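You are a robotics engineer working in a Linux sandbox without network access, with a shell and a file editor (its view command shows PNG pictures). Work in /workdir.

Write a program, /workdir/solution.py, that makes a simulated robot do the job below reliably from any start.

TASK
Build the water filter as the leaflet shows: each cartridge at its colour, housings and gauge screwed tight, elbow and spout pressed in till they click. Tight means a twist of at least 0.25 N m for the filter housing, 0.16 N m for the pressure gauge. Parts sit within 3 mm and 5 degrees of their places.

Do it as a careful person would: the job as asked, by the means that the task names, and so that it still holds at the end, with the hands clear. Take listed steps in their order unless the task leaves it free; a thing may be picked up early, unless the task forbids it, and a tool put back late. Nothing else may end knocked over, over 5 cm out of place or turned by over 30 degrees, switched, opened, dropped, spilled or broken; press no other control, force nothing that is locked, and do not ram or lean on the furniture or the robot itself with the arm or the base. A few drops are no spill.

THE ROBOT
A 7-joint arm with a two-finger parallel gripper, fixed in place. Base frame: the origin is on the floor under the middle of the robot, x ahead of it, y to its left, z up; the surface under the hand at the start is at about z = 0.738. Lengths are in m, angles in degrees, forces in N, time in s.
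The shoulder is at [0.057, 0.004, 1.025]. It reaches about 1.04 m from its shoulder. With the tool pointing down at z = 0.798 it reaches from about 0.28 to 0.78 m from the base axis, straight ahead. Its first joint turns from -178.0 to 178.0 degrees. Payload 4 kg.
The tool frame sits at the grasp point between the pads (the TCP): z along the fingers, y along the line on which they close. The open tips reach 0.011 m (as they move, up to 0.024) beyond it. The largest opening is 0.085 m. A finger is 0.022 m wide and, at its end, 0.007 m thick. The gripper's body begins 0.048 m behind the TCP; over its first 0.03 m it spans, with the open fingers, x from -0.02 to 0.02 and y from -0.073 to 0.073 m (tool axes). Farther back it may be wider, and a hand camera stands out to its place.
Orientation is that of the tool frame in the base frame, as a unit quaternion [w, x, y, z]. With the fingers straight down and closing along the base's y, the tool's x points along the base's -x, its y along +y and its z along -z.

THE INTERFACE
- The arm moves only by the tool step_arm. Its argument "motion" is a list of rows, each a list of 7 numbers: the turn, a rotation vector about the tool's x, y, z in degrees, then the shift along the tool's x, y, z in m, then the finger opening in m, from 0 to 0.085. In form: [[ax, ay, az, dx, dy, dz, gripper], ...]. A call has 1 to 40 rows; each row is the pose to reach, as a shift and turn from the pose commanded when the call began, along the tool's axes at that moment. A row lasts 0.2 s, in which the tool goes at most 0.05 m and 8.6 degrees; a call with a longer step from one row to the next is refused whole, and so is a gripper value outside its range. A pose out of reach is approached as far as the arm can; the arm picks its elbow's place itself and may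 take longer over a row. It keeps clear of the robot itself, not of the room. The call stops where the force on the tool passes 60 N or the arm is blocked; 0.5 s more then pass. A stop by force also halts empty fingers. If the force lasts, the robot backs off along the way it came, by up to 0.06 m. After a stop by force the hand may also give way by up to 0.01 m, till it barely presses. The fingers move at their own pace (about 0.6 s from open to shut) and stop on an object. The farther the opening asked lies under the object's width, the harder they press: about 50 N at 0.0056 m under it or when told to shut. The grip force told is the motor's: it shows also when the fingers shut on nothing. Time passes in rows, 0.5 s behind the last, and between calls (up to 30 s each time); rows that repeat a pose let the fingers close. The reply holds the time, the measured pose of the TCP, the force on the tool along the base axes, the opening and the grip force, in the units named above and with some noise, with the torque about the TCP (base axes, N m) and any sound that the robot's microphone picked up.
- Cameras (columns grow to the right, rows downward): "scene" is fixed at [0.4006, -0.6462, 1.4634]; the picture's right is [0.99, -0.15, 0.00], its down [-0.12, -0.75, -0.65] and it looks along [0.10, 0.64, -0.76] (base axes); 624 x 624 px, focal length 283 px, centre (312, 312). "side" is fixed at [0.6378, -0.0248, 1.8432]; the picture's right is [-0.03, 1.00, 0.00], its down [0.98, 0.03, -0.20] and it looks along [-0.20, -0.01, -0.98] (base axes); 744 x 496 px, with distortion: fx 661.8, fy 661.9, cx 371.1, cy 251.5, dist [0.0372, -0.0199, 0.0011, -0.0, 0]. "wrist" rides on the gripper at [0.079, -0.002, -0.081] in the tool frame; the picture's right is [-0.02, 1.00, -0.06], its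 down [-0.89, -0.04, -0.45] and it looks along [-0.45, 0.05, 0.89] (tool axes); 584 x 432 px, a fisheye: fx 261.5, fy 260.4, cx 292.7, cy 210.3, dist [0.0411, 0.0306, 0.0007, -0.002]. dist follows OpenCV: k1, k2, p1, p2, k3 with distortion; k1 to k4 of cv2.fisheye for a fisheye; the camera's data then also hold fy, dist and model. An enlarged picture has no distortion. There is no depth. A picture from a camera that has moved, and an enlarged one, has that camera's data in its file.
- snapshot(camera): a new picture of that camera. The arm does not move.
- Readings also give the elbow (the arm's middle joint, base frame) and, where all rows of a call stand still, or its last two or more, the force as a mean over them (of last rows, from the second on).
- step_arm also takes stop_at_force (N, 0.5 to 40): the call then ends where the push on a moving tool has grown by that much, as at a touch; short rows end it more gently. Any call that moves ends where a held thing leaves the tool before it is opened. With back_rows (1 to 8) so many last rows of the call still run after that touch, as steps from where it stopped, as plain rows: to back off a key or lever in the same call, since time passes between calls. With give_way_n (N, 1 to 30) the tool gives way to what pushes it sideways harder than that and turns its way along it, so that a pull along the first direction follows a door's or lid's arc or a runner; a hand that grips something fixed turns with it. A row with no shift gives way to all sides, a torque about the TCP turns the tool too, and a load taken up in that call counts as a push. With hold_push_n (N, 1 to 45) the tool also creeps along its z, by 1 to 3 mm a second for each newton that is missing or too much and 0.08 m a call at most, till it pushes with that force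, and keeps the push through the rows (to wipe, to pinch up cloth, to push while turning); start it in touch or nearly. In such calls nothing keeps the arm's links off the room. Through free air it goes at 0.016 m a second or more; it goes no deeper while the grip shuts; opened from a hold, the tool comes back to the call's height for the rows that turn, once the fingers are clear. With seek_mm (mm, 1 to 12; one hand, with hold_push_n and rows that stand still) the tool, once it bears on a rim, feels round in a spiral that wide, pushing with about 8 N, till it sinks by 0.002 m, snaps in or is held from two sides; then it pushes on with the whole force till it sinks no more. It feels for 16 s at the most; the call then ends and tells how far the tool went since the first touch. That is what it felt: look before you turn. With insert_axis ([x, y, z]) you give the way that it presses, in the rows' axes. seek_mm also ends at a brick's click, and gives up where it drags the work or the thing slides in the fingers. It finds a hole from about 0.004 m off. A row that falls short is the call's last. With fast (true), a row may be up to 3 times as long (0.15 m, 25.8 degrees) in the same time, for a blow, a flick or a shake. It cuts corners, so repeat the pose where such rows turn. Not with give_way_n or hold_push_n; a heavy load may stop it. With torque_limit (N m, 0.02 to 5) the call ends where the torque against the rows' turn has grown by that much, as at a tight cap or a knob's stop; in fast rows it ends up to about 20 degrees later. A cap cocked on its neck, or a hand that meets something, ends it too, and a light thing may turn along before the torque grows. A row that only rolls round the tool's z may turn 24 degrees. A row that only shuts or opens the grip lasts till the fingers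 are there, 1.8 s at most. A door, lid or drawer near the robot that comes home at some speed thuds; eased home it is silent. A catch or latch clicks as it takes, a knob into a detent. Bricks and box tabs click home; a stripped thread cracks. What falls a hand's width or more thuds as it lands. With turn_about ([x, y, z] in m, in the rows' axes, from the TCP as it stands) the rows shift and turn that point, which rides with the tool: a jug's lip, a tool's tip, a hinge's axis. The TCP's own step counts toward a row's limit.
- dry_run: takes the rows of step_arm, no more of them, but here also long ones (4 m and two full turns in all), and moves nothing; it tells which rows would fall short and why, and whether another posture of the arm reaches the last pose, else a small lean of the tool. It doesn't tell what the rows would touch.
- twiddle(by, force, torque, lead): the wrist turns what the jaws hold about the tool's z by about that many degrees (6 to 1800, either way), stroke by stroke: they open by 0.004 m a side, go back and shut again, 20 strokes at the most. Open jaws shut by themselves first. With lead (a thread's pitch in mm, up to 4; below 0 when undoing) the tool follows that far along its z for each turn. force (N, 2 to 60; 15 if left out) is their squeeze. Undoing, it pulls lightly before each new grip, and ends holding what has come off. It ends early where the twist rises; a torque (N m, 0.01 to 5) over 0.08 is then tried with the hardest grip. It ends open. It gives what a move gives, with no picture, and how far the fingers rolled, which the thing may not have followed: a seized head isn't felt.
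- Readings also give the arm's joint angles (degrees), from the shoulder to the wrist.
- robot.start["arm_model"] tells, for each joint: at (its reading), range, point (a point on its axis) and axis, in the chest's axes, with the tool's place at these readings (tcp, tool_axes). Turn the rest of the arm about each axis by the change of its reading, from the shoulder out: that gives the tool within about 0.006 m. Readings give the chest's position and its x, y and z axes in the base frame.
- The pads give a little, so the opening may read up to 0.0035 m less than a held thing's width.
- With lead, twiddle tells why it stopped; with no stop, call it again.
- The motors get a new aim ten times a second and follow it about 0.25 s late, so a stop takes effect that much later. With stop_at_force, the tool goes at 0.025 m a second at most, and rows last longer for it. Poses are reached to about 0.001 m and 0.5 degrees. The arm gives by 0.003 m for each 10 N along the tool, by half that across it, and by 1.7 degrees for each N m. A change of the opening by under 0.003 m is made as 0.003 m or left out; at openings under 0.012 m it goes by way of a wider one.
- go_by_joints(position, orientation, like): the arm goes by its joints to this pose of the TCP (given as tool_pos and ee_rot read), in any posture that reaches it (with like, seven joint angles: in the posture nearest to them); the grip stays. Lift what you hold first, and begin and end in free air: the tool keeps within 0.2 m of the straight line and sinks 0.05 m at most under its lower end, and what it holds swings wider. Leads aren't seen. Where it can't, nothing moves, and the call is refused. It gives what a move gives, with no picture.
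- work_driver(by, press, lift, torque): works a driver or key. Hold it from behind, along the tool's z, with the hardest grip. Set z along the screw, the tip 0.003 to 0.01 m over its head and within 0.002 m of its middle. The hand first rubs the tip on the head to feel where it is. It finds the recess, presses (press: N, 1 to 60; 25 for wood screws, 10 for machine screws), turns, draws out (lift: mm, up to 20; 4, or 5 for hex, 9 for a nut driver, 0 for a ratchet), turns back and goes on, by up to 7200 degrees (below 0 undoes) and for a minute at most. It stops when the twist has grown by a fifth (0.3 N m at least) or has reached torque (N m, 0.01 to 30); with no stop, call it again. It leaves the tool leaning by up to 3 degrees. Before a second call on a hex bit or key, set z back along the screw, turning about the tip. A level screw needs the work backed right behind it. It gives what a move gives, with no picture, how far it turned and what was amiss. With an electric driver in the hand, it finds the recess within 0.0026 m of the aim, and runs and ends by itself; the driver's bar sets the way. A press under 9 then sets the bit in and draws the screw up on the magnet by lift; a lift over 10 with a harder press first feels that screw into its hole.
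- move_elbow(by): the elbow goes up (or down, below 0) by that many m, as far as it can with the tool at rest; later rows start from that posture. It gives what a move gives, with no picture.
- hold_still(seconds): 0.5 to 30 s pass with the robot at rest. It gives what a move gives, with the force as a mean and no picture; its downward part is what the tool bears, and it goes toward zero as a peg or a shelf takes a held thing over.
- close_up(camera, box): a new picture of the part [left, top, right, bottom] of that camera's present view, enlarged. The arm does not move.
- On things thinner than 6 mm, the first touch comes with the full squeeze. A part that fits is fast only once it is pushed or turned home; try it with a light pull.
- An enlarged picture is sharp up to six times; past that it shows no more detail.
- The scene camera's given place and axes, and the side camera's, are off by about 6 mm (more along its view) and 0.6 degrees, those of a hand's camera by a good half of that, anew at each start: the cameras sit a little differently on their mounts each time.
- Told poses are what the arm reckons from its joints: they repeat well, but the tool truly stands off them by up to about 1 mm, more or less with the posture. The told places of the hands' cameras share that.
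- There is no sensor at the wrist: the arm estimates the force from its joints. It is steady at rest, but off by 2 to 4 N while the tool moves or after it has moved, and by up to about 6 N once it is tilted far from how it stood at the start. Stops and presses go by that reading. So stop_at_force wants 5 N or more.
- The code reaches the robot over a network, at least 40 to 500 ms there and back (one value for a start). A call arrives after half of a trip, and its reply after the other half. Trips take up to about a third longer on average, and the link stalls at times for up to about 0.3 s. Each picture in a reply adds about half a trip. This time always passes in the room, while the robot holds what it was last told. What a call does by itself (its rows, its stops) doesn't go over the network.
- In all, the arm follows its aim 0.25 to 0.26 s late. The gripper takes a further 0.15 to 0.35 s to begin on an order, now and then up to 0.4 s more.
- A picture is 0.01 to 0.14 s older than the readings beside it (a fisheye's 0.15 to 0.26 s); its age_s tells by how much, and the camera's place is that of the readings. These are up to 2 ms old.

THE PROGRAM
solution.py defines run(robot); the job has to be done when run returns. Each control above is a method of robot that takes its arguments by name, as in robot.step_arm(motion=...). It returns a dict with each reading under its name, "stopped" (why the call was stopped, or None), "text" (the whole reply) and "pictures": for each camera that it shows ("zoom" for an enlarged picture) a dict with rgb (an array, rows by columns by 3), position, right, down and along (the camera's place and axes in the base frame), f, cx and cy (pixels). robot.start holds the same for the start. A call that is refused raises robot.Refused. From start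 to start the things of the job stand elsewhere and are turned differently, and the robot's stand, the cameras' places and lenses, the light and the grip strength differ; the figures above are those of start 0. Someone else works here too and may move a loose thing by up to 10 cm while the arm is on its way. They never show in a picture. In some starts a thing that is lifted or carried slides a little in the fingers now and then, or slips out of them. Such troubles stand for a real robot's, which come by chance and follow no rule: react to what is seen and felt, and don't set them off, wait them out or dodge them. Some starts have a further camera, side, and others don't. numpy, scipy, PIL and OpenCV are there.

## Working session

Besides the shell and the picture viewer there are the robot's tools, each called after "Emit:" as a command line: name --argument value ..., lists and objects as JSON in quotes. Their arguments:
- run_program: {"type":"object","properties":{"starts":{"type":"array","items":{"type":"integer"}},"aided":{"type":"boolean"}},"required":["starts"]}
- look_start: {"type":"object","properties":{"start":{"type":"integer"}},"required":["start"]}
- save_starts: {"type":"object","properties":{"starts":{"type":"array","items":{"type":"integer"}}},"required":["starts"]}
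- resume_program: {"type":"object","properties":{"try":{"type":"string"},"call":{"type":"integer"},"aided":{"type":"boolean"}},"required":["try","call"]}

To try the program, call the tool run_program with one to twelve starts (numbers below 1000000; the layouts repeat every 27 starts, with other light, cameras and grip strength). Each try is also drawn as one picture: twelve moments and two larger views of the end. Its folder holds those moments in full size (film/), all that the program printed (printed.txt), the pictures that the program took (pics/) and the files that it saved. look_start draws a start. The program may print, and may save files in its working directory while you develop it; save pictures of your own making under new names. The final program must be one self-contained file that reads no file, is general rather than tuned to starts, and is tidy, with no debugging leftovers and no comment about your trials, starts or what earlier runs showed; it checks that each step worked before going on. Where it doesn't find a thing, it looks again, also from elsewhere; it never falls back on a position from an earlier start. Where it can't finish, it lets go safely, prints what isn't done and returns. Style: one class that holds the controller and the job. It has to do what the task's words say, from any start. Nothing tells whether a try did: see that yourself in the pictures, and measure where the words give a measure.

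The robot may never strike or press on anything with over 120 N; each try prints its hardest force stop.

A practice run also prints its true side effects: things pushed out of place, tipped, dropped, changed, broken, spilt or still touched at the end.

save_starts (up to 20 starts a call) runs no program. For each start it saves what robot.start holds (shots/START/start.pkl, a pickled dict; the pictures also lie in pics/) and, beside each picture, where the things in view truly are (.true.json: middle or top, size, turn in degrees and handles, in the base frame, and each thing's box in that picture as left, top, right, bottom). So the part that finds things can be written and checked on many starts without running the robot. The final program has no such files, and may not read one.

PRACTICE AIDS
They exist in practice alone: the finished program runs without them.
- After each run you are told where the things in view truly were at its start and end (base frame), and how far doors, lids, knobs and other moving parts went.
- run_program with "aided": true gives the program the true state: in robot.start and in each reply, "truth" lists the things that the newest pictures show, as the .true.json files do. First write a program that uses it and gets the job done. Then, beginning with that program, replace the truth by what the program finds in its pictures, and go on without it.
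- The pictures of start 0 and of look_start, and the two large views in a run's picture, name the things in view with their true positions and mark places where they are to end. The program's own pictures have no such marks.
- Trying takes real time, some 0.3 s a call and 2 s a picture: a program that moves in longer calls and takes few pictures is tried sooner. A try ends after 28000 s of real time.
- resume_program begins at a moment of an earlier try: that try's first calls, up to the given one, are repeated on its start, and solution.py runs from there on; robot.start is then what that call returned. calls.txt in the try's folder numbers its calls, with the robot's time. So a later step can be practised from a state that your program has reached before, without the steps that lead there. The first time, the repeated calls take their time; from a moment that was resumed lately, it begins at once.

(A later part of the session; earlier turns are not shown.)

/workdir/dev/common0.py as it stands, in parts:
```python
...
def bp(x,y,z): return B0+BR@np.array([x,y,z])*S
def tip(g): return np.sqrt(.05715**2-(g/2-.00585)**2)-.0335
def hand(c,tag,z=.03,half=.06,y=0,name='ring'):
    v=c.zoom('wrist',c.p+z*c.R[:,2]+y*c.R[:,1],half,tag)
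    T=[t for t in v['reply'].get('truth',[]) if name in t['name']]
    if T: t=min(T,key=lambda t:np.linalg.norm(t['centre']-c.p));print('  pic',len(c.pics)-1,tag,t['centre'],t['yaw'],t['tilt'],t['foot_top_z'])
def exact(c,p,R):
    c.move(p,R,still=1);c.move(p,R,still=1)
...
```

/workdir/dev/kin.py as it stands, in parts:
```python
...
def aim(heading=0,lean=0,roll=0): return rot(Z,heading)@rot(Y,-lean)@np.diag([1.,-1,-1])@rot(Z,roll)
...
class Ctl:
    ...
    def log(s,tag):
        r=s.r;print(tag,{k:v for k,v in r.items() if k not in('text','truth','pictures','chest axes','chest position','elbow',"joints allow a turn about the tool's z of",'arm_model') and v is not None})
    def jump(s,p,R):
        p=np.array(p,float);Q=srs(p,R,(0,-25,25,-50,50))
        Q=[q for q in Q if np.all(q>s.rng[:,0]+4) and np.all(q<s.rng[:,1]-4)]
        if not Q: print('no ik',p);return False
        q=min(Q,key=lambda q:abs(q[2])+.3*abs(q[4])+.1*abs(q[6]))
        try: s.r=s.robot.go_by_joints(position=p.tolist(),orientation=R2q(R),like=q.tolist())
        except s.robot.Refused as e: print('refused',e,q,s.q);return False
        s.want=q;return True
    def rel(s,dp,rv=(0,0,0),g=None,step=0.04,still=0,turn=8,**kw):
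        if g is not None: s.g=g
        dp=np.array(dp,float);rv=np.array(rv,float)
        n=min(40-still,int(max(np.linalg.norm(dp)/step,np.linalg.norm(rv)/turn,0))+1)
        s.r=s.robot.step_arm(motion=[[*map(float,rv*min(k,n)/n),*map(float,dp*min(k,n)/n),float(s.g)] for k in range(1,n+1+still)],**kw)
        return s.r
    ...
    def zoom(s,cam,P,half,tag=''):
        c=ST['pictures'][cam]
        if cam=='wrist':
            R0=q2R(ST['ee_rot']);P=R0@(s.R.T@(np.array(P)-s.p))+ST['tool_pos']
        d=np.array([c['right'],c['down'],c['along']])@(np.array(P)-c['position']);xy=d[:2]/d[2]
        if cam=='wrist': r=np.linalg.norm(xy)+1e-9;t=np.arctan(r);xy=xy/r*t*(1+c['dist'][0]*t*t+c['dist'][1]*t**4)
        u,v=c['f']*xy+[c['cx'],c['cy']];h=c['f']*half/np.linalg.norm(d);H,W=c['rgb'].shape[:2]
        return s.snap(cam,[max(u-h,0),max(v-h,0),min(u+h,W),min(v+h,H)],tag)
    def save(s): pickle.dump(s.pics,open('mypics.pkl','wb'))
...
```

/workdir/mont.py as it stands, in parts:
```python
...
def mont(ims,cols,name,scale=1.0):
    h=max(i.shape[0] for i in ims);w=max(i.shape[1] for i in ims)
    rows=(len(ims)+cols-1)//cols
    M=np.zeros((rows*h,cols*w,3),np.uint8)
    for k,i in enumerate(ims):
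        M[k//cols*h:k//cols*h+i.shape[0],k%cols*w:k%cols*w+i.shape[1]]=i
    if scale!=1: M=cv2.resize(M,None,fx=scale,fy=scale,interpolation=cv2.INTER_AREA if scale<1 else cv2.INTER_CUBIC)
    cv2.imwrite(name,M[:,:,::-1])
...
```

```bash
cd /workdir && cat dev/v0.py && cat tr.py show.py pr.sh mont.py && ls runs/009_start0 runs/009_start0/film && cat runs/009_start0/calls.txt | tail -50 && cat runs/009_start0/printed.txt | head -60
```

```text
import sys;sys.path[:0]=['/workdir','/workdir/dev']
from kin import *
from mont import mont
from scipy.optimize import least_squares
from scipy import ndimage as ndi
np.set_printoptions(precision=4,suppress=True,linewidth=170)
def camT(v,he=np.zeros(6)):
    M=np.array([v['right'],v['down'],v['along']]).T
    return v['position']+M@he[:3],M@cv2.Rodrigues(np.array(he[3:],float))[0]
def proj(v,P,he=np.zeros(6)):
    C,M=camT(v,he);d=(P-C)@M;xy=d[...,:2]/d[...,2:]
    if v.get('model')=='fisheye':
        r=np.linalg.norm(xy,axis=-1,keepdims=True)+1e-9;t=np.arctan(r);k=v['dist'];xy=xy/r*t*(1+k[0]*t**2+k[1]*t**4+k[2]*t**6+k[3]*t**8)
    return xy*[v['f'],v.get('fy',v['f'])]+[v['cx']-.5,v['cy']-.5]
def ortho(v,O,ex,ey,w,h,res,he=np.zeros(6),grid=.01):
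    u,w_=np.meshgrid(np.arange(-w,w,res),np.arange(h,-h,-res));P=O+u[...,None]*ex+w_[...,None]*ey
    uv=proj(v,P,he).astype(np.float32);im=cv2.remap(v['rgb'],uv[...,0],uv[...,1],cv2.INTER_CUBIC)
    if grid:
        for a in np.arange(-int(w/grid),int(w/grid)+1):
            for b in np.arange(-int(h/grid),int(h/grid)+1):
                cv2.circle(im,(round((a*grid+w)/res),round((h-b*grid)/res)),1 if a%5 or b%5 else 3,(255,0,0),-1)
    return im
A_=np.linspace(0,2*np.pi,48,endpoint=False)
def disc(x,y,z,r): return np.c_[x+r*np.cos(A_),y+r*np.sin(A_),0*A_+z]
def rect(x,y,z,w,h): return np.array([[x+a*w/2,y+b*h/2,z] for a in(-1,1) for b in(-1,1)])
def lathe(*rz): return np.vstack([disc(0,0,z,r) for r,z in rz])
def chan(v,name):
    if name[0]=='-': return -chan(v,name[1:])
    if name not in v:
        I=cv2.GaussianBlur(v['rgb'].astype(np.float32),(0,0),.8);r,g,b=I.transpose(2,0,1);s=r+g+b+30
        v[name]={'light':lambda:I.mean(2)/255,'blue':lambda:(b-r)/s*2,'red':lambda:(r-g)/s*2,'yellow':lambda:(r-b)/s*2,'any':lambda:I/255}[name]()
    return v[name]
def samples(v,solids,he,rng,sp=4):
    out=[];off=0;H=[]
    for V,*_ in solids:
        uv=proj(v,V,he).astype(np.float32);h=cv2.convexHull(uv,returnPoints=False)[:,0];H.append((uv,h))
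    for k,(V,ch,hid) in enumerate(solids):
        uv,a=H[k];b=np.roll(a,-1);e=uv[b]-uv[a];L=np.linalg.norm(e,axis=1)+1e-9;cs=np.r_[0,np.cumsum(L)]
        if ch:
            s=np.arange(sp/2,cs[-1],sp);i=np.searchsorted(cs,s)-1;t=(s-cs[i])/L[i];p=uv[a[i]]+e[i]*t[:,None];n=np.c_[e[i,1],-e[i,0]]/L[i,None]
            ok=np.array([all(cv2.pointPolygonTest(H[j][0][H[j][1]],tuple(map(float,q)),True)<-2 for j in hid if j!=k) for q in p],bool)
            d=np.arange(-rng-1,rng+1.01,.5);q=(p[:,None]+d[None,:,None]*n[:,None]).astype(np.float32)
            pr=cv2.remap(chan(v,ch),q[...,0],q[...,1],cv2.INTER_CUBIC,borderMode=cv2.BORDER_REPLICATE)
            g=pr[:,:-2]-pr[:,2:]
            if g.ndim==3: g=np.linalg.norm(g,axis=2)
            j=np.argmax((g*np.exp(-(d[1:-1]/rng)**2))[:,1:-1],1)+1;r=np.arange(len(j));g0,g1,g2=g[r,j-1],g[r,j],g[r,j+1]
            o=d[1:-1][j]+.5*np.clip((g0-g2)/(2*np.minimum(g0-2*g1+g2,-1e-6)),-1,1)
            ok&=(g1>.012)&(p.min(1)>3)&(p.max(1)<v['rgb'].shape[0]-3)
            out.append(np.c_[a[i]+off,b[i]+off,t,n,((p+o[:,None]*n)*n).sum(1),0*t+k,p+o[:,None]*n][ok])
        off+=len(V)
    return np.vstack(out),H
def fit(views,model,x0,sig,rngs=(8,5,3,2,2),sp=4):
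    """model(x,i)->(solids,he)"""
    x0=np.array(x0,float);sig=np.array(sig,float);z=np.zeros(len(x0))
    for rng in rngs:
        S=[samples(v,*model(x0+z*sig,i),rng,sp)[0] for i,v in enumerate(views)]
        def res(z):
            o=[]
            for i,(v,s) in enumerate(zip(views,S)):
                so,he=model(x0+z*sig,i);V=np.vstack([q[0] for q in so]);P=V[s[:,0].astype(int)]*(1-s[:,2:3])+V[s[:,1].astype(int)]*s[:,2:3]
                o.append((proj(v,P,he)*s[:,3:5]).sum(1)-s[:,5])
            return np.concatenate(o)
        r=res(z);J=np.array([(res(z+1e-3*e)-r)/1e-3 for e in np.eye(len(z))]).T;dz=0*z
        for k in range(12):
            w=1/(1+((r+J@dz)/(rng/4 if k>2 else rng))**2)**2
            dz=-np.linalg.solve(J.T@(J*w[:,None])+np.eye(len(z)),J.T@(w*r)+z)
        z=z+dz
    r=res(z);print('med',np.median(abs(r)),'in',np.mean(abs(r)<1),len(r))
    return x0+z*sig
def draw(v,solids,he,k=1):
    im=cv2.resize(v['rgb'],None,fx=k,fy=k,interpolation=cv2.INTER_CUBIC)
    for V,*_ in solids:
        uv=((proj(v,V,he)+.5)*k-.5).astype(np.float32);cv2.polylines(im,[(cv2.convexHull(uv)*16).astype(np.int32)],True,(0,255,0),1,cv2.LINE_AA,4)
    return im
import json,glob,sys,pickle,os
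def truth(s):
    out=[]
    for f in sorted(glob.glob(f'shots/{s}/pics/*.true.json')):
        for t in json.load(open(f))['things']:
            if not any(o['name']==t['name'] and o['centre']==t['centre'] for o in out): out.append(t)
    return out
if __name__=='__main__':
  for s in map(int,sys.argv[1:]):
    d=pickle.load(open(f'shots/{s}/start.pkl','rb'))
    print('==',s,d['tool_pos'],d['ee_rot'],list(d['pictures']),d['pictures']['scene']['position'],d['joint angles'])
    for t in sorted(truth(s),key=lambda t:t['name']):
        print('  ',t['name'],t['centre'],t['size'],t['yaw'],t['tilt'],t['foot_top_z'],{k:v for k,v in t.items() if k not in('name','centre','size','yaw','tilt','foot_top_z','box')} or '')
import sys,glob,pickle,cv2
from mont import mont
d=sorted(glob.glob('runs/*'))[-1] if len(sys.argv)<2 or sys.argv[1]=='-' else glob.glob(f'runs/{sys.argv[1]}*')[0]
P=pickle.load(open(d+'/mypics.pkl','rb'));ims=[]
for i,p in enumerate(P):
    im=cv2.resize(p['rgb'],(400,400*p['rgb'].shape[0]//p['rgb'].shape[1]),interpolation=cv2.INTER_AREA);cv2.putText(im,f"{i} {p['tag']}",(5,20),0,.6,(255,255,0),2);ims.append(im)
mont(ims,5,'/tmp/a.png')
d=$(ls -d runs/* | tail -1); echo $d; sed -e "s/'joint angles': \[[^]]*\]//; s/'ee_rot': \[[^]]*\], //; s/'stopped in row.*//" $d/printed.txt | cut -c1-420
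import pickle,numpy as np,cv2,sys
def mont(ims,cols,name,scale=1.0):
    h=max(i.shape[0] for i in ims);w=max(i.shape[1] for i in ims)
    rows=(len(ims)+cols-1)//cols
    M=np.zeros((rows*h,cols*w,3),np.uint8)
    for k,i in enumerate(ims):
        M[k//cols*h:k//cols*h+i.shape[0],k%cols*w:k%cols*w+i.shape[1]]=i
    if scale!=1: M=cv2.resize(M,None,fx=scale,fy=scale,interpolation=cv2.INTER_AREA if scale<1 else cv2.INTER_CUBIC)
    cv2.imwrite(name,M[:,:,::-1])
if __name__=='__main__':
  for j in range(3):
    ims=[]
    for s in range(j*9,j*9+9):
        d=pickle.load(open(f'shots/{s}/start.pkl','rb'))
        i=d['pictures']['side']['rgb'].copy(); cv2.putText(i,str(s),(10,30),0,1,(255,0,0),2); ims.append(i)
    mont(ims,3,f'/tmp/m{j}.png',0.9)
runs/009_start0:
calls.txt
film
film.png
mypics.pkl
pics
printed.txt
solution.py

runs/009_start0/film:
00_0s.png
01_20s.png
02_39s.png
03_52s.png
04_72s.png
05_90s.png
06_108s.png
07_131s.png
08_159s.png
09_179s.png
10_212s.png
11_237s.png
67 133.8 s step_arm
68 135.6 s step_arm
69 141.0 s step_arm
70 142.8 s step_arm
71 144.7 s step_arm
72 146.5 s step_arm
73 150.8 s step_arm
74 152.3 s step_arm
75 154.2 s step_arm
76 155.7 s step_arm
77 158.8 s step_arm
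78 160.3 s step_arm
79 162.2 s step_arm
80 164.1 s step_arm
81 168.3 s step_arm
82 170.0 s step_arm
83 172.1 s step_arm
84 174.0 s step_arm
85 177.1 s step_arm
86 178.8 s step_arm
87 180.8 s step_arm
88 182.6 s step_arm
89 185.7 s step_arm
90 187.4 s step_arm
91 189.2 s step_arm
92 191.0 s step_arm
93 194.1 s step_arm
94 195.9 s step_arm
95 197.7 s step_arm
96 199.5 s step_arm
97 203.8 s step_arm
98 205.6 s step_arm
99 207.5 s step_arm
100 208.8 s step_arm
101 211.9 s step_arm
102 213.8 s step_arm
103 215.8 s step_arm
104 217.7 s step_arm
105 222.1 s step_arm
106 223.8 s step_arm
107 225.7 s step_arm
108 227.5 s step_arm
109 229.3 s step_arm
110 230.5 s hold_still
111 230.8 s close_up
112 232.9 s step_arm
113 233.1 s close_up
114 234.6 s step_arm
115 236.1 s step_arm
116 236.3 s close_up
down 67.1 [0.3958, 0.0931, 0.9024] F [-0.8, 0.9, -0.9] T [-0.2, -0.07, 0.19] g 0.0 34.6 
bottom z 27.21281470064371
tw 72.5 [0.3964, 0.0929, 0.8932] F [-0.1, -0.7, 7.9] T [-0.09, -0.18, 0.11] g 0.0 34.1 
bottom z 17.853709919361933 [ 38.2  18.5  29.  118.6 -12.4  45.5 -81.8]
regrip 79.2 [0.3975, 0.0933, 0.8933] F [1.59, -0.57, 5.22] T [-0.13, 0.17, 0.05] g 0.0 39.7 
tw 84.7 [0.3968, 0.0923, 0.8933] F [0.5, 0.2, 6.5] T [-0.12, -0.05, -0.04] g 0.0 39.9 
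bottom z 17.955439319158465 [  -7.5   20.4  -28.9  116.8   13.6   45.8 -109.5]
regrip 91.7 [0.3963, 0.0936, 0.8931] F [0.31, -0.61, 4.03] T [0.14, 0.17, -0.03] g 0.0 39.6 
tw 96.5 [0.3966, 0.0924, 0.8933] F [0.6, 0.0, 6.5] T [-0.13, 0.23, 0.04] g 0.0 40.7 {'stopped': 'stopped in row 5: the held thing left the tool; the commanded pose is now the measured one'}
bottom z 17.955439319158465 [-27.6  30.2 -59.8 116.2  33.3  52.7 -48.2]
hold 97.7 [0.3966, 0.0928, 0.8933] F [1.06, 0.2, 2.03] T [-0.13, 0.14, 0.04] g 0.0 40.1 
  pic 0 tight [0.489, 0.162, 0.765] -152.0 91 [0.725, 0.805]
again 102.0 [0.3964, 0.0925, 0.8934] F [0.7, -0.63, 0.84] T [0.05, 0.24, -0.06] g 0.0 40.2 
[-24.8  27.8 -54.6 116.2  29.4  50.8 -64.1]
again 106.0 [0.3965, 0.0926, 0.8934] F [-0.19, 0.22, 1.24] T [-0.19, -0.06, 0.04] g 0.0 40.1 
[-21.   25.3 -48.2 116.3  24.9  49.  -79.4]
  pic 1 left [0.489, 0.162, 0.765] -152.0 91 [0.725, 0.805]
grip 117.5 [0.4955, -0.3921, 0.7848] F [0.97, 1.05, 1.7] T [-0.08, 0.12, 0.03] g 0.0388 49.5 
  pic 3 hover [0.415, 0.002, 0.811] -13.0 1 [0.792, 0.83]
down 127.9 [0.4148, 0.0025, 0.8279] F [0.0, -0.2, 1.8] T [0.02, 0.14, -0.02] g 0.0388 49.0 {'stopped': 'stopped in row 9: the force on the tool changed by as much as was asked; the commanded pose now lies on the ro'}
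bottom z 44.28222807710009
tw 130.8 [0.4155, 0.0021, 0.8276] F [-1.0, 0.5, 4.5] T [-0.07, 0.08, 0.19] g 0.0388 49.0 
bottom z 43.9770398777105 -143.4
tw 141.0 [0.4148, 0.0016, 0.8263] F [-3.6, -2.2, 6.0] T [0.25, 0.27, 0.09] g 0.0388 49.7 
bottom z 42.6545576803555 -173.9
tw 150.8 [0.4149, 0.0016, 0.8243] F [-2.8, -0.6, 5.7] T [-0.22, 0.4, 0.18] g 0.0388 49.7 
bottom z 40.619969684424674 -175.9
tw 158.8 [0.4147, 0.0016, 0.8229] F [-3.4, -3.0, 3.9] T [0.16, 0.08, 0.16] g 0.0388 49.4 
bottom z 39.19575808727303 -176.1
tw 168.3 [0.4142, 0.0016, 0.8218] F [-1.9, -2.3, 2.9] T [0.12, 0.34, 0.06] g 0.0388 49.1 
bottom z 38.076734689511085 -176.0
tw 177.1 [0.4146, 0.0015, 0.8207] F [-3.1, -2.5, 5.9] T [0.17, 0.35, 0.05] g 0.0388 49.9 
bottom z 36.95771129174914 -175.8
tw 185.7 [0.4142, 0.0013, 0.8191] F [-4.1, -0.8, 4.1] T [-0.06, 0.3, 0.12] g 0.0388 50.0 
bottom z 35.33004089500455 -175.9
tw 194.1 [0.4144, 0.0014, 0.8181] F [-3.1, -2.7, 7.4] T [0.14, 0.39, 0.07] g 0.0388 49.5 
bottom z 34.31274689703913 -175.8
tw 203.8 [0.4145, 0.0016, 0.816] F [-2.9, -1.2, 4.7] T [-0.09, 0.13, 0.15] g 0.0384 50.0 
bottom z 32.17642950131167 -176.3
tw 211.9 [0.414, 0.0011, 0.8151] F [-6.0, -2.1, 8.7] T [0.2, 0.12, 0.11] g 0.0384 49.9 
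bottom z 31.260864903142895 -175.9
tw 222.1 [0.4141, 0.0012, 0.8135] F [-4.7, -1.9, 6.2] T [0.24, 0.3, 0.17] g 0.0384 49.3 
bottom z 29.63319450639819 -175.9
tw 229.3 [0.4145, 0.0025, 0.8114] F [-1.5, 1.7, 1.1] T [-0.01, -0.13, -0.17] g 0.0388 50.0 {'stopped': 'stopped in row 2: the torque grew by the amount asked; the commanded pose is now the measured one'}
bottom z 27.496877110670834 -147.9
hold 230.5 [0.4145, 0.0025, 0.8114] F [-1.83, 3.12, 1.02] T [0.01, -0.15, -0.15] g 0.0388 50.1 
  pic 4 tight [0.415, 0.002, 0.796] 104.0 0 [0.777, 0.816]
again 232.9 [0.4145, 0.0025, 0.8114] F [-0.7, 0.3, 0.9] T [0.1, 0.06, 0.09] g 0.0388 50.1 {'stopped': 'stopped in row 4: the torque grew by the amount asked; the commanded pose is now the measured one'}
-151.3
  pic 5 tight [0.415, 0.002, 0.796] 100.0 0 [0.777, 0.816]
  pic 6 left [0.415, 0.002, 0.796] 100.0 0 [0.777, 0.816]
```

View /workdir/runs/009_start0/film.png

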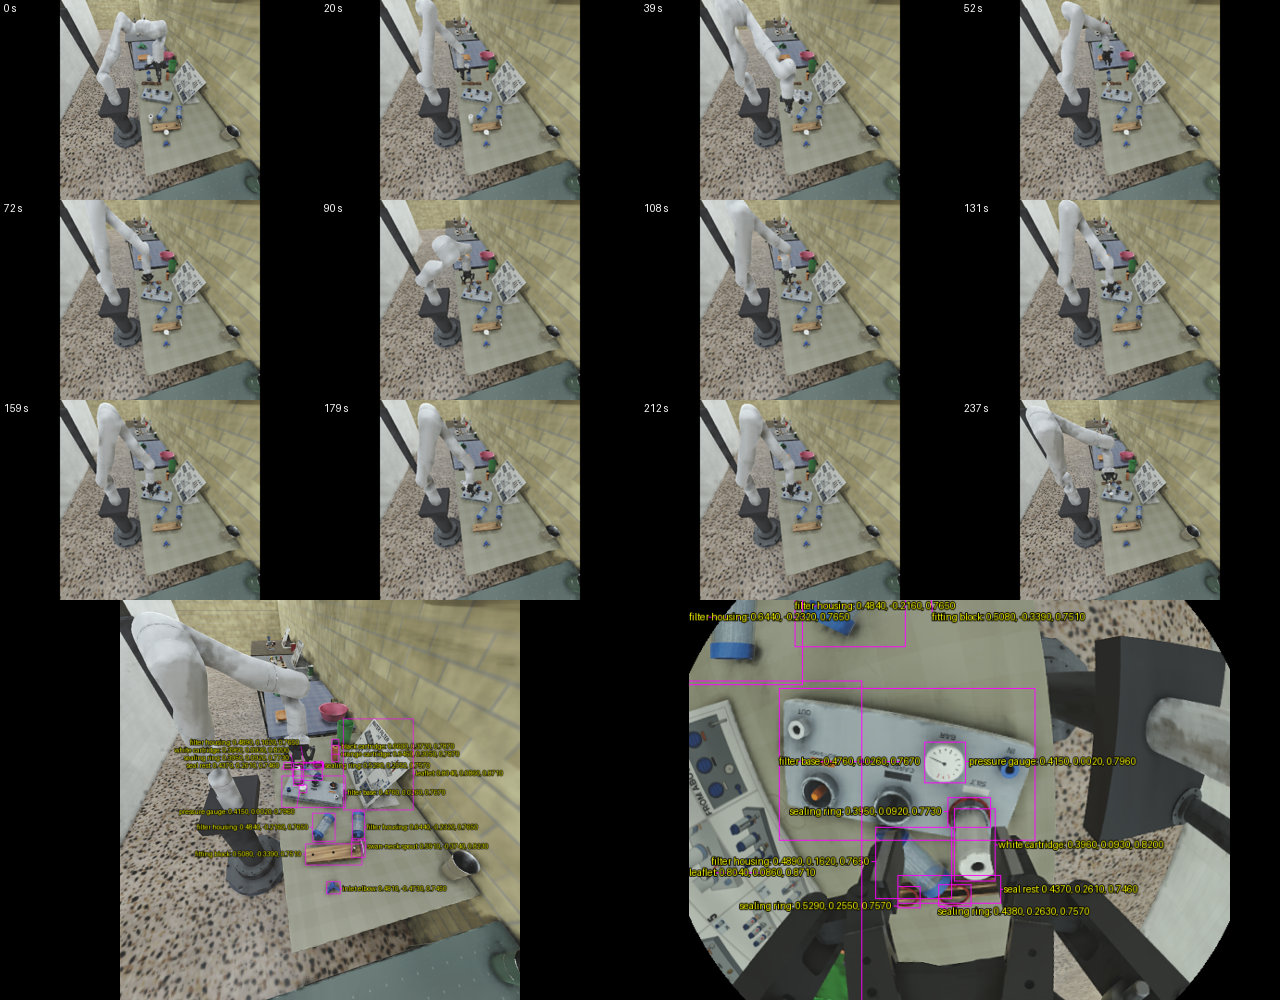

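View /tmp/a.png

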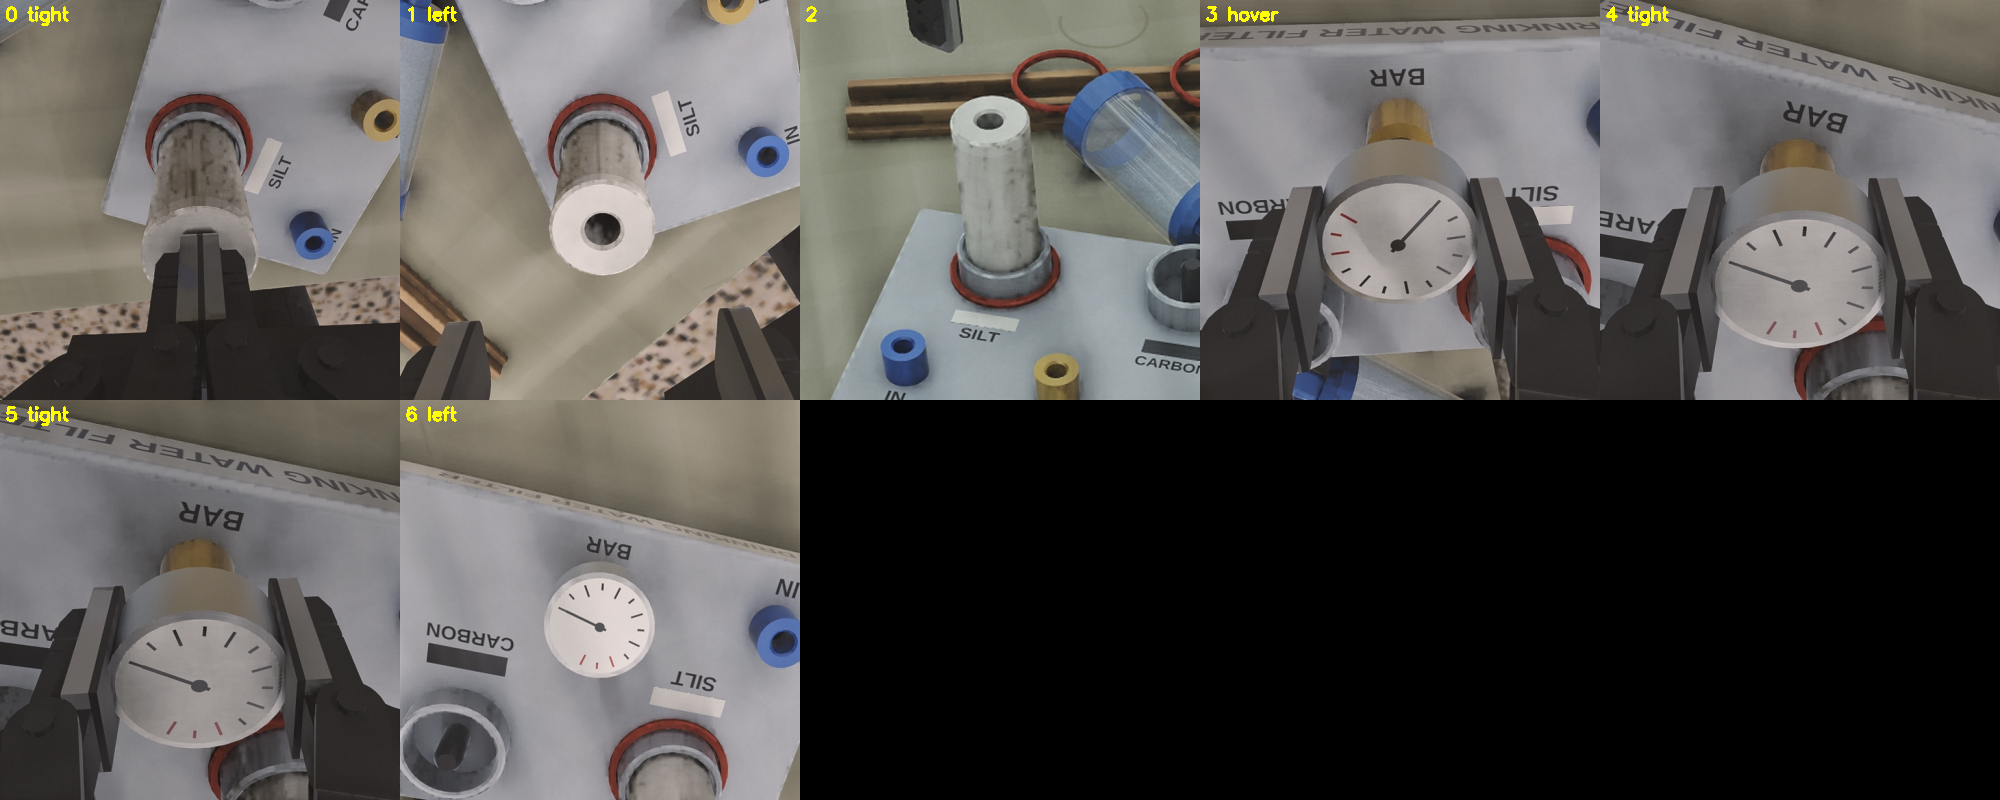

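```bash
cd /workdir && head -32 runs/009_start0/calls.txt; python3 tr.py 0
```

```text
1 1.5 s step_arm
2 9.2 s go_by_joints
3 12.7 s go_by_joints
4 14.2 s step_arm
5 15.6 s step_arm
6 16.7 s step_arm
7 18.2 s step_arm
8 18.4 s close_up
9 19.7 s step_arm
10 21.4 s step_arm
11 21.7 s close_up
12 22.9 s step_arm
13 24.1 s step_arm
14 24.2 s close_up
15 26.3 s step_arm
16 26.6 s close_up
17 27.8 s step_arm
18 29.7 s step_arm
19 32.4 s step_arm
20 33.9 s step_arm
21 35.0 s step_arm
22 37.1 s step_arm
23 38.6 s step_arm
24 42.1 s step_arm
25 43.0 s step_arm
26 45.8 s step_arm
27 47.9 s step_arm
28 49.2 s step_arm
29 51.9 s step_arm
30 53.4 s step_arm
31 54.7 s step_arm
32 56.2 s step_arm
== 0 [0.4788, -0.0517, 1.0358] [0.0, 0.0, 1.0, 0.0] ['scene', 'wrist', 'side'] [ 0.4006 -0.6462  1.4634] [-141.3, -42.6, -87.6, 87.4, -42.6, 93.5, -128.8]
   black cartridge [0.66, 0.372, 0.787] [0.037, 0.035, 0.098] -175.0 0 [0.738, 0.836] 
   filter base [0.476, 0.026, 0.767] [0.314, 0.147, 0.058] -20.0 0 [0.738, 0.796] 
   filter housing [0.412, 0.338, 0.802] [0.056, 0.056, 0.129] -134.0 0 [0.738, 0.866] 
   filter housing [0.484, -0.216, 0.765] [0.056, 0.056, 0.129] -129.0 91 [0.736, 0.794] 
   filter housing [0.644, -0.232, 0.765] [0.056, 0.056, 0.129] -108.0 91 [0.736, 0.794] 
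   fitting block [0.508, -0.339, 0.751] [0.059, 0.226, 0.026] -92.0 0 [0.738, 0.763] 
   inlet elbow [0.481, -0.473, 0.745] [0.04, 0.018, 0.044] 135.0 90 [0.734, 0.757] 
   leaflet [0.804, 0.086, 0.871] [0.42, 0.193, 0.265] -88.0 0 [0.738, 1.003] 
   orange cartridge [0.645, 0.305, 0.787] [0.037, 0.035, 0.098] 153.0 0 [0.738, 0.836] 
   pressure gauge [0.495, -0.392, 0.757] [0.039, 0.039, 0.038] -14.0 0 [0.738, 0.776] 
   seal rest [0.436, 0.249, 0.746] [0.039, 0.245, 0.017] -100.0 0 [0.738, 0.755] 
   sealing ring [0.348, 0.266, 0.757] [0.057, 0.057, 0.004] 108.0 0 [0.755, 0.759] 
   sealing ring [0.436, 0.247, 0.757] [0.057, 0.057, 0.004] 91.0 0 [0.755, 0.759] 
   sealing ring [0.526, 0.233, 0.757] [0.057, 0.057, 0.004] 61.0 0 [0.755, 0.759] 
   swan-neck spout [0.591, -0.371, 0.823] [0.018, 0.068, 0.154] -2.0 4 [0.744, 0.903] 
   white cartridge [0.389, -0.271, 0.787] [0.037, 0.035, 0.098] -59.0 0 [0.738, 0.836] 
```

```bash
cd /workdir && sed -n 15,45p runs/009_start0/calls.txt; ls runs/009_start0/pics | head; python3 -c "
import cv2
from mont import mont
ims=[cv2.imread('runs/009_start0/film/'+f)[:,:,::-1] for f in ['03_52s.png','04_72s.png']]
print(ims[0].shape);mont([i[50:400,100:500] for i in ims],2,'/tmp/a.png',2)"
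```

```text
15 26.3 s step_arm
16 26.6 s close_up
17 27.8 s step_arm
18 29.7 s step_arm
19 32.4 s step_arm
20 33.9 s step_arm
21 35.0 s step_arm
22 37.1 s step_arm
23 38.6 s step_arm
24 42.1 s step_arm
25 43.0 s step_arm
26 45.8 s step_arm
27 47.9 s step_arm
28 49.2 s step_arm
29 51.9 s step_arm
30 53.4 s step_arm
31 54.7 s step_arm
32 56.2 s step_arm
33 57.9 s step_arm
34 61.2 s go_by_joints
35 63.0 s step_arm
36 64.1 s step_arm
37 67.1 s step_arm
38 72.5 s step_arm
39 74.5 s step_arm
40 77.5 s step_arm
41 79.2 s step_arm
42 84.7 s step_arm
43 86.7 s step_arm
44 90.0 s step_arm
45 91.7 s step_arm
064_zoom.json
064_zoom.png
071_zoom.json
071_zoom.png
072_zoom.json
072_zoom.png
083_zoom.json
083_zoom.png
141_zoom.json
141_zoom.png
(400, 640, 3)
```

View /tmp/a.png

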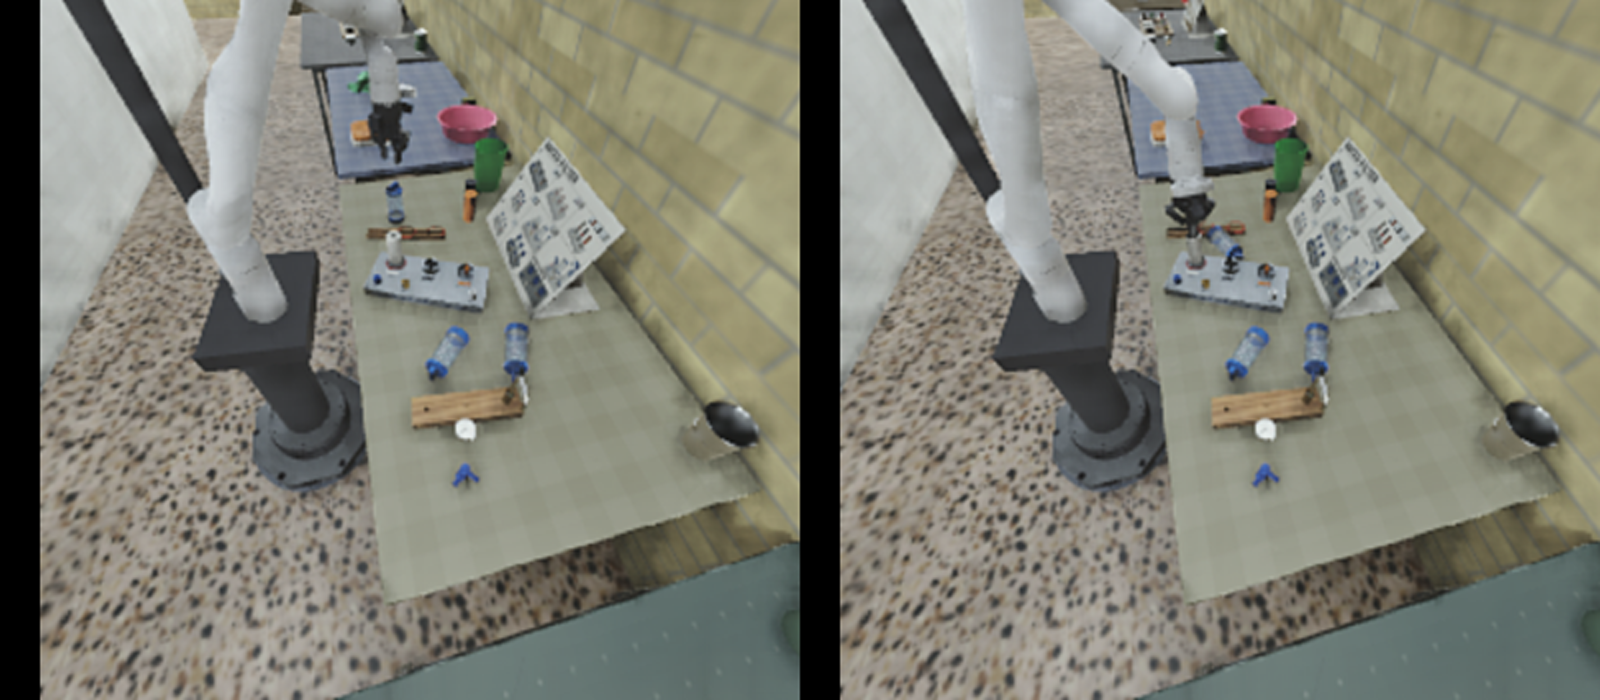

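```bash
cd /workdir && cat > dev/e6.py <<'E'
def run(robot):
    np.set_printoptions(precision=4,suppress=True,linewidth=150)
    c=Ctl(robot)
    try:
        z=.866+tip(.012)-.014
        c.rel([0,0,0],g=.0);c.log('grip');hand(c,'grip',.06,.07,name='hous');c.rel([0,0,-.15]);c.log('lift');hand(c,'lift',.06,.07,name='hous')
        P=bp(-100,35,134)+[0,0,z-ZT+.01];R=aim(100)
        c.jump([*P[:2],c.p[2]],R);c.log('jump');print(c.r['text']);hand(c,'jump',.06,.07,name='hous')
        if c.r['finger_gap']<.005: return
        exact(c,P,R);c.log('over');hand(c,'over',.06,.07,name='hous')
        c.rel([0,0,.11],step=.004,stop_at_force=8);c.log('down');print('bottom z',(c.p[2]-z)/S);xy=c.p[:2]
        for i in range(9):
            r=c.rel([0,0,0],[0,0,180],turn=23,hold_push_n=6,torque_limit=.4);c.log('tw');print('bottom z',(c.p[2]-z)/S,c.q);hand(c,'tw',.06,.07,name='hous')
            if r['stopped']: 
                c.r=robot.hold_still(seconds=.5);c.log('hold')
                for lim in (.4,.6):
                    c.rel([0,0,0],[0,0,20],turn=1.5,torque_limit=lim,still=2);c.log('again');print(c.q)
                break
            c.rel([0,0,0],g=.055);c.rel([0,0,0],[0,0,-180],turn=23);c.rel([0,0,0],g=0);c.log('regrip')
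        c.rel([0,0,0],g=.055);c.rel([0,0,-.06]);hand(c,'left',.1,.07,name='hous');c.zoom('scene',bp(-100,35,80),.1)
    finally: c.save()
E
cat dev/kin.py dev/common0.py dev/e6.py > solution.py
```

```text
(no output)
```

Emit:
resume_program --try "009_start0" --call 31 --aided true

```text
start 0: the program ran to its end; ended at 169 s after 49 calls; force stops 0; side effects: none; picture: runs/010_start0/film.png
truly, at the start (base frame, m): filter base middle [0.476, 0.026, 0.767], turned -20.0 degrees; sealing ring middle [0.348, 0.266, 0.757], turned 108.0 degrees; white cartridge middle [0.389, -0.271, 0.787], turned -59.0 degrees; sealing ring middle [0.436, 0.247, 0.757], turned 91.0 degrees; black cartridge middle [0.66, 0.372, 0.787], turned -175.0 degrees; sealing ring middle [0.526, 0.233, 0.757], turned 61.0 degrees; orange cartridge middle [0.645, 0.305, 0.787], turned 153.0 degrees; filter housing middle [0.412, 0.338, 0.802], turned -134.0 degrees; filter housing middle [0.484, -0.216, 0.765], turned -129.0 degrees; filter housing middle [0.644, -0.232, 0.765], turned -108.0 degrees; pressure gauge middle [0.495, -0.392, 0.757], turned -14.0 degrees; inlet elbow middle [0.481, -0.473, 0.745], turned 135.0 degrees; swan-neck spout middle [0.591, -0.371, 0.823], turned -2.0 degrees; fitting block middle [0.508, -0.339, 0.751], turned -92.0 degrees; leaflet middle [0.804, 0.086, 0.871], turned -88.0 degrees; seal rest middle [0.436, 0.249, 0.746], turned -100.0 degrees
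truly, at the end (base frame, m): filter base middle [0.476, 0.027, 0.767], turned -20.0 degrees; sealing ring middle [0.395, 0.093, 0.773], turned 111.0 degrees; white cartridge middle [0.396, 0.093, 0.82], turned -59.0 degrees; sealing ring middle [0.436, 0.244, 0.757], turned 92.0 degrees; black cartridge middle [0.66, 0.372, 0.787], turned -175.0 degrees; sealing ring middle [0.526, 0.232, 0.757], turned 63.0 degrees; orange cartridge middle [0.645, 0.305, 0.787], turned 153.0 degrees; filter housing middle [0.396, 0.093, 0.839], turned -96.0 degrees; filter housing middle [0.484, -0.216, 0.765], turned -129.0 degrees; filter housing middle [0.644, -0.232, 0.765], turned -108.0 degrees; pressure gauge middle [0.495, -0.392, 0.757], turned -14.0 degrees; inlet elbow middle [0.481, -0.473, 0.745], turned 135.0 degrees; swan-neck spout middle [0.591, -0.371, 0.823], turned -2.0 degrees; seal rest middle [0.436, 0.246, 0.746], turned -99.0 degrees; leaflet middle [0.804, 0.086, 0.871], turned -88.0 degrees
0 
bottom z 45.422377264224615 [ -11.    18.   -33.1  114.4   12.8   51.1 -108.9]
  pic 5 tw [0.396, 0.093, 0.847] -80.0 0 [0.783, 0.912]
regrip 101.7 [0.3957, 0.0933, 0.9202] F [-0.92, 0.54, 2.39] T [-0.05, 0.02, -0.02] g 0.012 49.5 
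tw 108.2 [0.3957, 0.0919, 0.9184] F [-0.6, -2.2, 5.1] T [-0.11, 0.14, 0.09] g 0.0116 50.2 
bottom z 43.48951866809032 [ -18.5   20.4  -43.3  114.3   17.9   51.8 -114. ]
  pic 6 tw [0.396, 0.093, 0.845] 100.0 0 [0.781, 0.91]
regrip 115.8 [0.3956, 0.0932, 0.9182] F [0.09, 0.43, 3.99] T [-0.07, 0.13, 0.04] g 0.0116 50.3 
tw 121.2 [0.3959, 0.092, 0.9164] F [-1.6, -1.8, 5.9] T [-0.2, -0.21, 0.1] g 0.0116 49.6 
bottom z 41.45493067215949 [ -23.8   23.3  -51.6  114.4   23.2   53.  -119.7]
  pic 7 tw [0.396, 0.093, 0.843] -80.0 0 [0.779, 0.908]
regrip 128.3 [0.3957, 0.0925, 0.9164] F [0.06, -0.48, 3.57] T [0.01, 0.19, -0.08] g 0.0116 49.7 
tw 136.1 [0.3957, 0.0924, 0.9144] F [-1.4, -1.3, 6.3] T [-0.48, -0.17, 0.17] g 0.0116 49.8 
bottom z 39.420342676228664 [ -19.5   21.4  -45.3  114.7   19.9   51.4 -116.6]
  pic 8 tw [0.396, 0.093, 0.842] 100.0 0 [0.777, 0.906]
regrip 143.6 [0.396, 0.0932, 0.9145] F [0.47, 0.08, 4.27] T [-0.27, 0.32, -0.04] g 0.0116 49.1 
tw 152.6 [0.3959, 0.0918, 0.9125] F [-1.4, -2.1, 5.1] T [-0.53, 0.02, 0.09] g 0.0116 49.8 
bottom z 37.48748408009437 [ -17.    20.7  -41.6  115.    18.    50.6 -114.1]
  pic 9 tw [0.396, 0.093, 0.84] -80.0 0 [0.775, 0.904]
regrip 160.0 [0.3959, 0.0933, 0.9123] F [0.33, -1.04, 0.68] T [0.07, 0.2, 0.04] g 0.012 49.7 
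tw 161.5 [0.3959, 0.0934, 0.9122] F [1.0, -1.0, 0.4] T [-0.13, 0.07, 0.24] g 0.0116 50.0 {'stopped': 'stopped in row 2: the torque grew by the amount asked; the commanded pose is now the measured one'}
bottom z 37.18229588070478 [-35.4  58.2 -97.7 114.3  57.9  83.4   6.4]
  pic 10 tw [0.396, 0.093, 0.839] -94.0 0 [0.775, 0.904]
hold 163.0 [0.3959, 0.0935, 0.9122] F [0.15, -0.93, -0.31] T [0.02, 0.05, 0.04] g 0.0116 50.0 
again 164.2 [0.3959, 0.0934, 0.9122] F [-0.3, 1.5, 0.7] T [-0.28, 0.08, -0.17] g 0.012 49.6 {'stopped': 'stopped in row 3: the torque grew by the amount asked; the commanded pose is now the measured one'}
[-35.5  58.4 -98.  114.4  58.1  83.5   5.4]
again 165.5 [0.3959, 0.0934, 0.9122] F [-0.6, -0.3, 1.9] T [-0.15, -0.07, -0.02] g 0.012 49.7 {'stopped': 'stopped in row 3: the torque grew by the amount asked; the commanded pose is now the measured one'}
[-35.6  58.1 -97.7 114.4  57.9  83.1   4.9]
  pic 11 left [0.396, 0.093, 0.839] -96.0 0 [0.775, 0.904]
```

```bash
cd /workdir && sh pr.sh; python3 show.py
```

```text
runs/010_start0
grip 56.2 [0.4116, 0.3387, 0.8753] F [-0.38, -0.62, -0.16] T [0.25, -0.03, 0.1] g 0.012 49.1 
  pic 0 grip [0.411, 0.338, 0.802] -134.0 0 [0.738, 0.867]
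lift 58.2 [0.412, 0.3383, 1.0261] F [-0.7, 0.3, 0.3] T [0.0, -0.02, -0.01] g 0.0116 50.3 
  pic 1 lift [0.412, 0.338, 0.953] -134.0 0 [0.889, 1.017]
jump 64.0 [0.3962, 0.0926, 1.0262] F [0.9, 0.8, 0.4] T [-0.19, 0.23, 0.04] g 0.0116 50.1 
time_s: 64.0
tool_pos: [0.3962, 0.0926, 1.0262]
ee_rot: [0.001, 0.645, 0.764, 0.0]
force: [0.9, 0.8, 0.4]
torque: [-0.19, 0.23, 0.04]
finger_gap: 0.0116
grip_force: 50.1
joint angles: [12.8, 7.3, -2.8, 102.5, 0.4, 70.1, 84.0]
elbow: [0.113, 0.0061, 1.442]
chest position: [0.0001, -0.0002, 1.0249]
chest axes: [[1.0, 0.0, 0.0], [0.0, 1.0, 0.0], [0.0, 0.0, 1.0]]
  pic 2 jump [0.397, 0.093, 0.953] -80.0 0 [0.889, 1.018]
over 66.6 [0.3961, 0.0928, 1.0176] F [-1.2, 1.3, -0.6] T [-0.23, -0.11, 0.07] g 0.0116 49.4 
  pic 3 over [0.397, 0.093, 0.945] -80.0 0 [0.88, 1.009]
down 72.9 [0.3956, 0.093, 0.9245] F [-0.4, 0.6, 1.4] T [-0.08, 0.02, 0.07] g 0.0116 50.3 {'stopped': 
bottom z 49.69501205567933
tw 78.4 [0.396, 0.092, 0.9224] F [-2.0, -2.5, 5.9] T [-0.24, 0.06, 0.12] g 0.0116 49.9 
bottom z 47.55869465995197 [ 38.5  15.3  28.8 115.7  -9.4  51.2 -84.6]
  pic 4 tw [0.396, 0.093, 0.849] 100.0 0 [0.785, 0.914]
regrip 85.7 [0.3958, 0.0929, 0.922] F [-0.54, 0.79, 4.95] T [-0.25, 0.12, -0.12] g 0.012 49.9 
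tw 94.6 [0.3958, 0.0922, 0.9203] F [-0.8, 0.0, 5.1] T [-0.6, -0.13, 0.05] g 0.0116 50.0 
bottom z 45.422377264224615 [ -11.    18.   -33.1  114.4   12.8   51.1 -108.9]
  pic 5 tw [0.396, 0.093, 0.847] -80.0 0 [0.783, 0.912]
regrip 101.7 [0.3957, 0.0933, 0.9202] F [-0.92, 0.54, 2.39] T [-0.05, 0.02, -0.02] g 0.012 49.5 
tw 108.2 [0.3957, 0.0919, 0.9184] F [-0.6, -2.2, 5.1] T [-0.11, 0.14, 0.09] g 0.0116 50.2 
bottom z 43.48951866809032 [ -18.5   20.4  -43.3  114.3   17.9   51.8 -114. ]
  pic 6 tw [0.396, 0.093, 0.845] 100.0 0 [0.781, 0.91]
regrip 115.8 [0.3956, 0.0932, 0.9182] F [0.09, 0.43, 3.99] T [-0.07, 0.13, 0.04] g 0.0116 50.3 
tw 121.2 [0.3959, 0.092, 0.9164] F [-1.6, -1.8, 5.9] T [-0.2, -0.21, 0.1] g 0.0116 49.6 
bottom z 41.45493067215949 [ -23.8   23.3  -51.6  114.4   23.2   53.  -119.7]
  pic 7 tw [0.396, 0.093, 0.843] -80.0 0 [0.779, 0.908]
regrip 128.3 [0.3957, 0.0925, 0.9164] F [0.06, -0.48, 3.57] T [0.01, 0.19, -0.08] g 0.0116 49.7 
tw 136.1 [0.3957, 0.0924, 0.9144] F [-1.4, -1.3, 6.3] T [-0.48, -0.17, 0.17] g 0.0116 49.8 
bottom z 39.420342676228664 [ -19.5   21.4  -45.3  114.7   19.9   51.4 -116.6]
  pic 8 tw [0.396, 0.093, 0.842] 100.0 0 [0.777, 0.906]
regrip 143.6 [0.396, 0.0932, 0.9145] F [0.47, 0.08, 4.27] T [-0.27, 0.32, -0.04] g 0.0116 49.1 
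tw 152.6 [0.3959, 0.0918, 0.9125] F [-1.4, -2.1, 5.1] T [-0.53, 0.02, 0.09] g 0.0116 49.8 
bottom z 37.48748408009437 [ -17.    20.7  -41.6  115.    18.    50.6 -114.1]
  pic 9 tw [0.396, 0.093, 0.84] -80.0 0 [0.775, 0.904]
regrip 160.0 [0.3959, 0.0933, 0.9123] F [0.33, -1.04, 0.68] T [0.07, 0.2, 0.04] g 0.012 49.7 
tw 161.5 [0.3959, 0.0934, 0.9122] F [1.0, -1.0, 0.4] T [-0.13, 0.07, 0.24] g 0.0116 50.0 {'stopped': 
bottom z 37.18229588070478 [-35.4  58.2 -97.7 114.3  57.9  83.4   6.4]
  pic 10 tw [0.396, 0.093, 0.839] -94.0 0 [0.775, 0.904]
hold 163.0 [0.3959, 0.0935, 0.9122] F [0.15, -0.93, -0.31] T [0.02, 0.05, 0.04] g 0.0116 50.0 
again 164.2 [0.3959, 0.0934, 0.9122] F [-0.3, 1.5, 0.7] T [-0.28, 0.08, -0.17] g 0.012 49.6 {'stopped': 
[-35.5  58.4 -98.  114.4  58.1  83.5   5.4]
again 165.5 [0.3959, 0.0934, 0.9122] F [-0.6, -0.3, 1.9] T [-0.15, -0.07, -0.02] g 0.012 49.7 {'stopped': 
[-35.6  58.1 -97.7 114.4  57.9  83.1   4.9]
  pic 11 left [0.396, 0.093, 0.839] -96.0 0 [0.775, 0.904]
```

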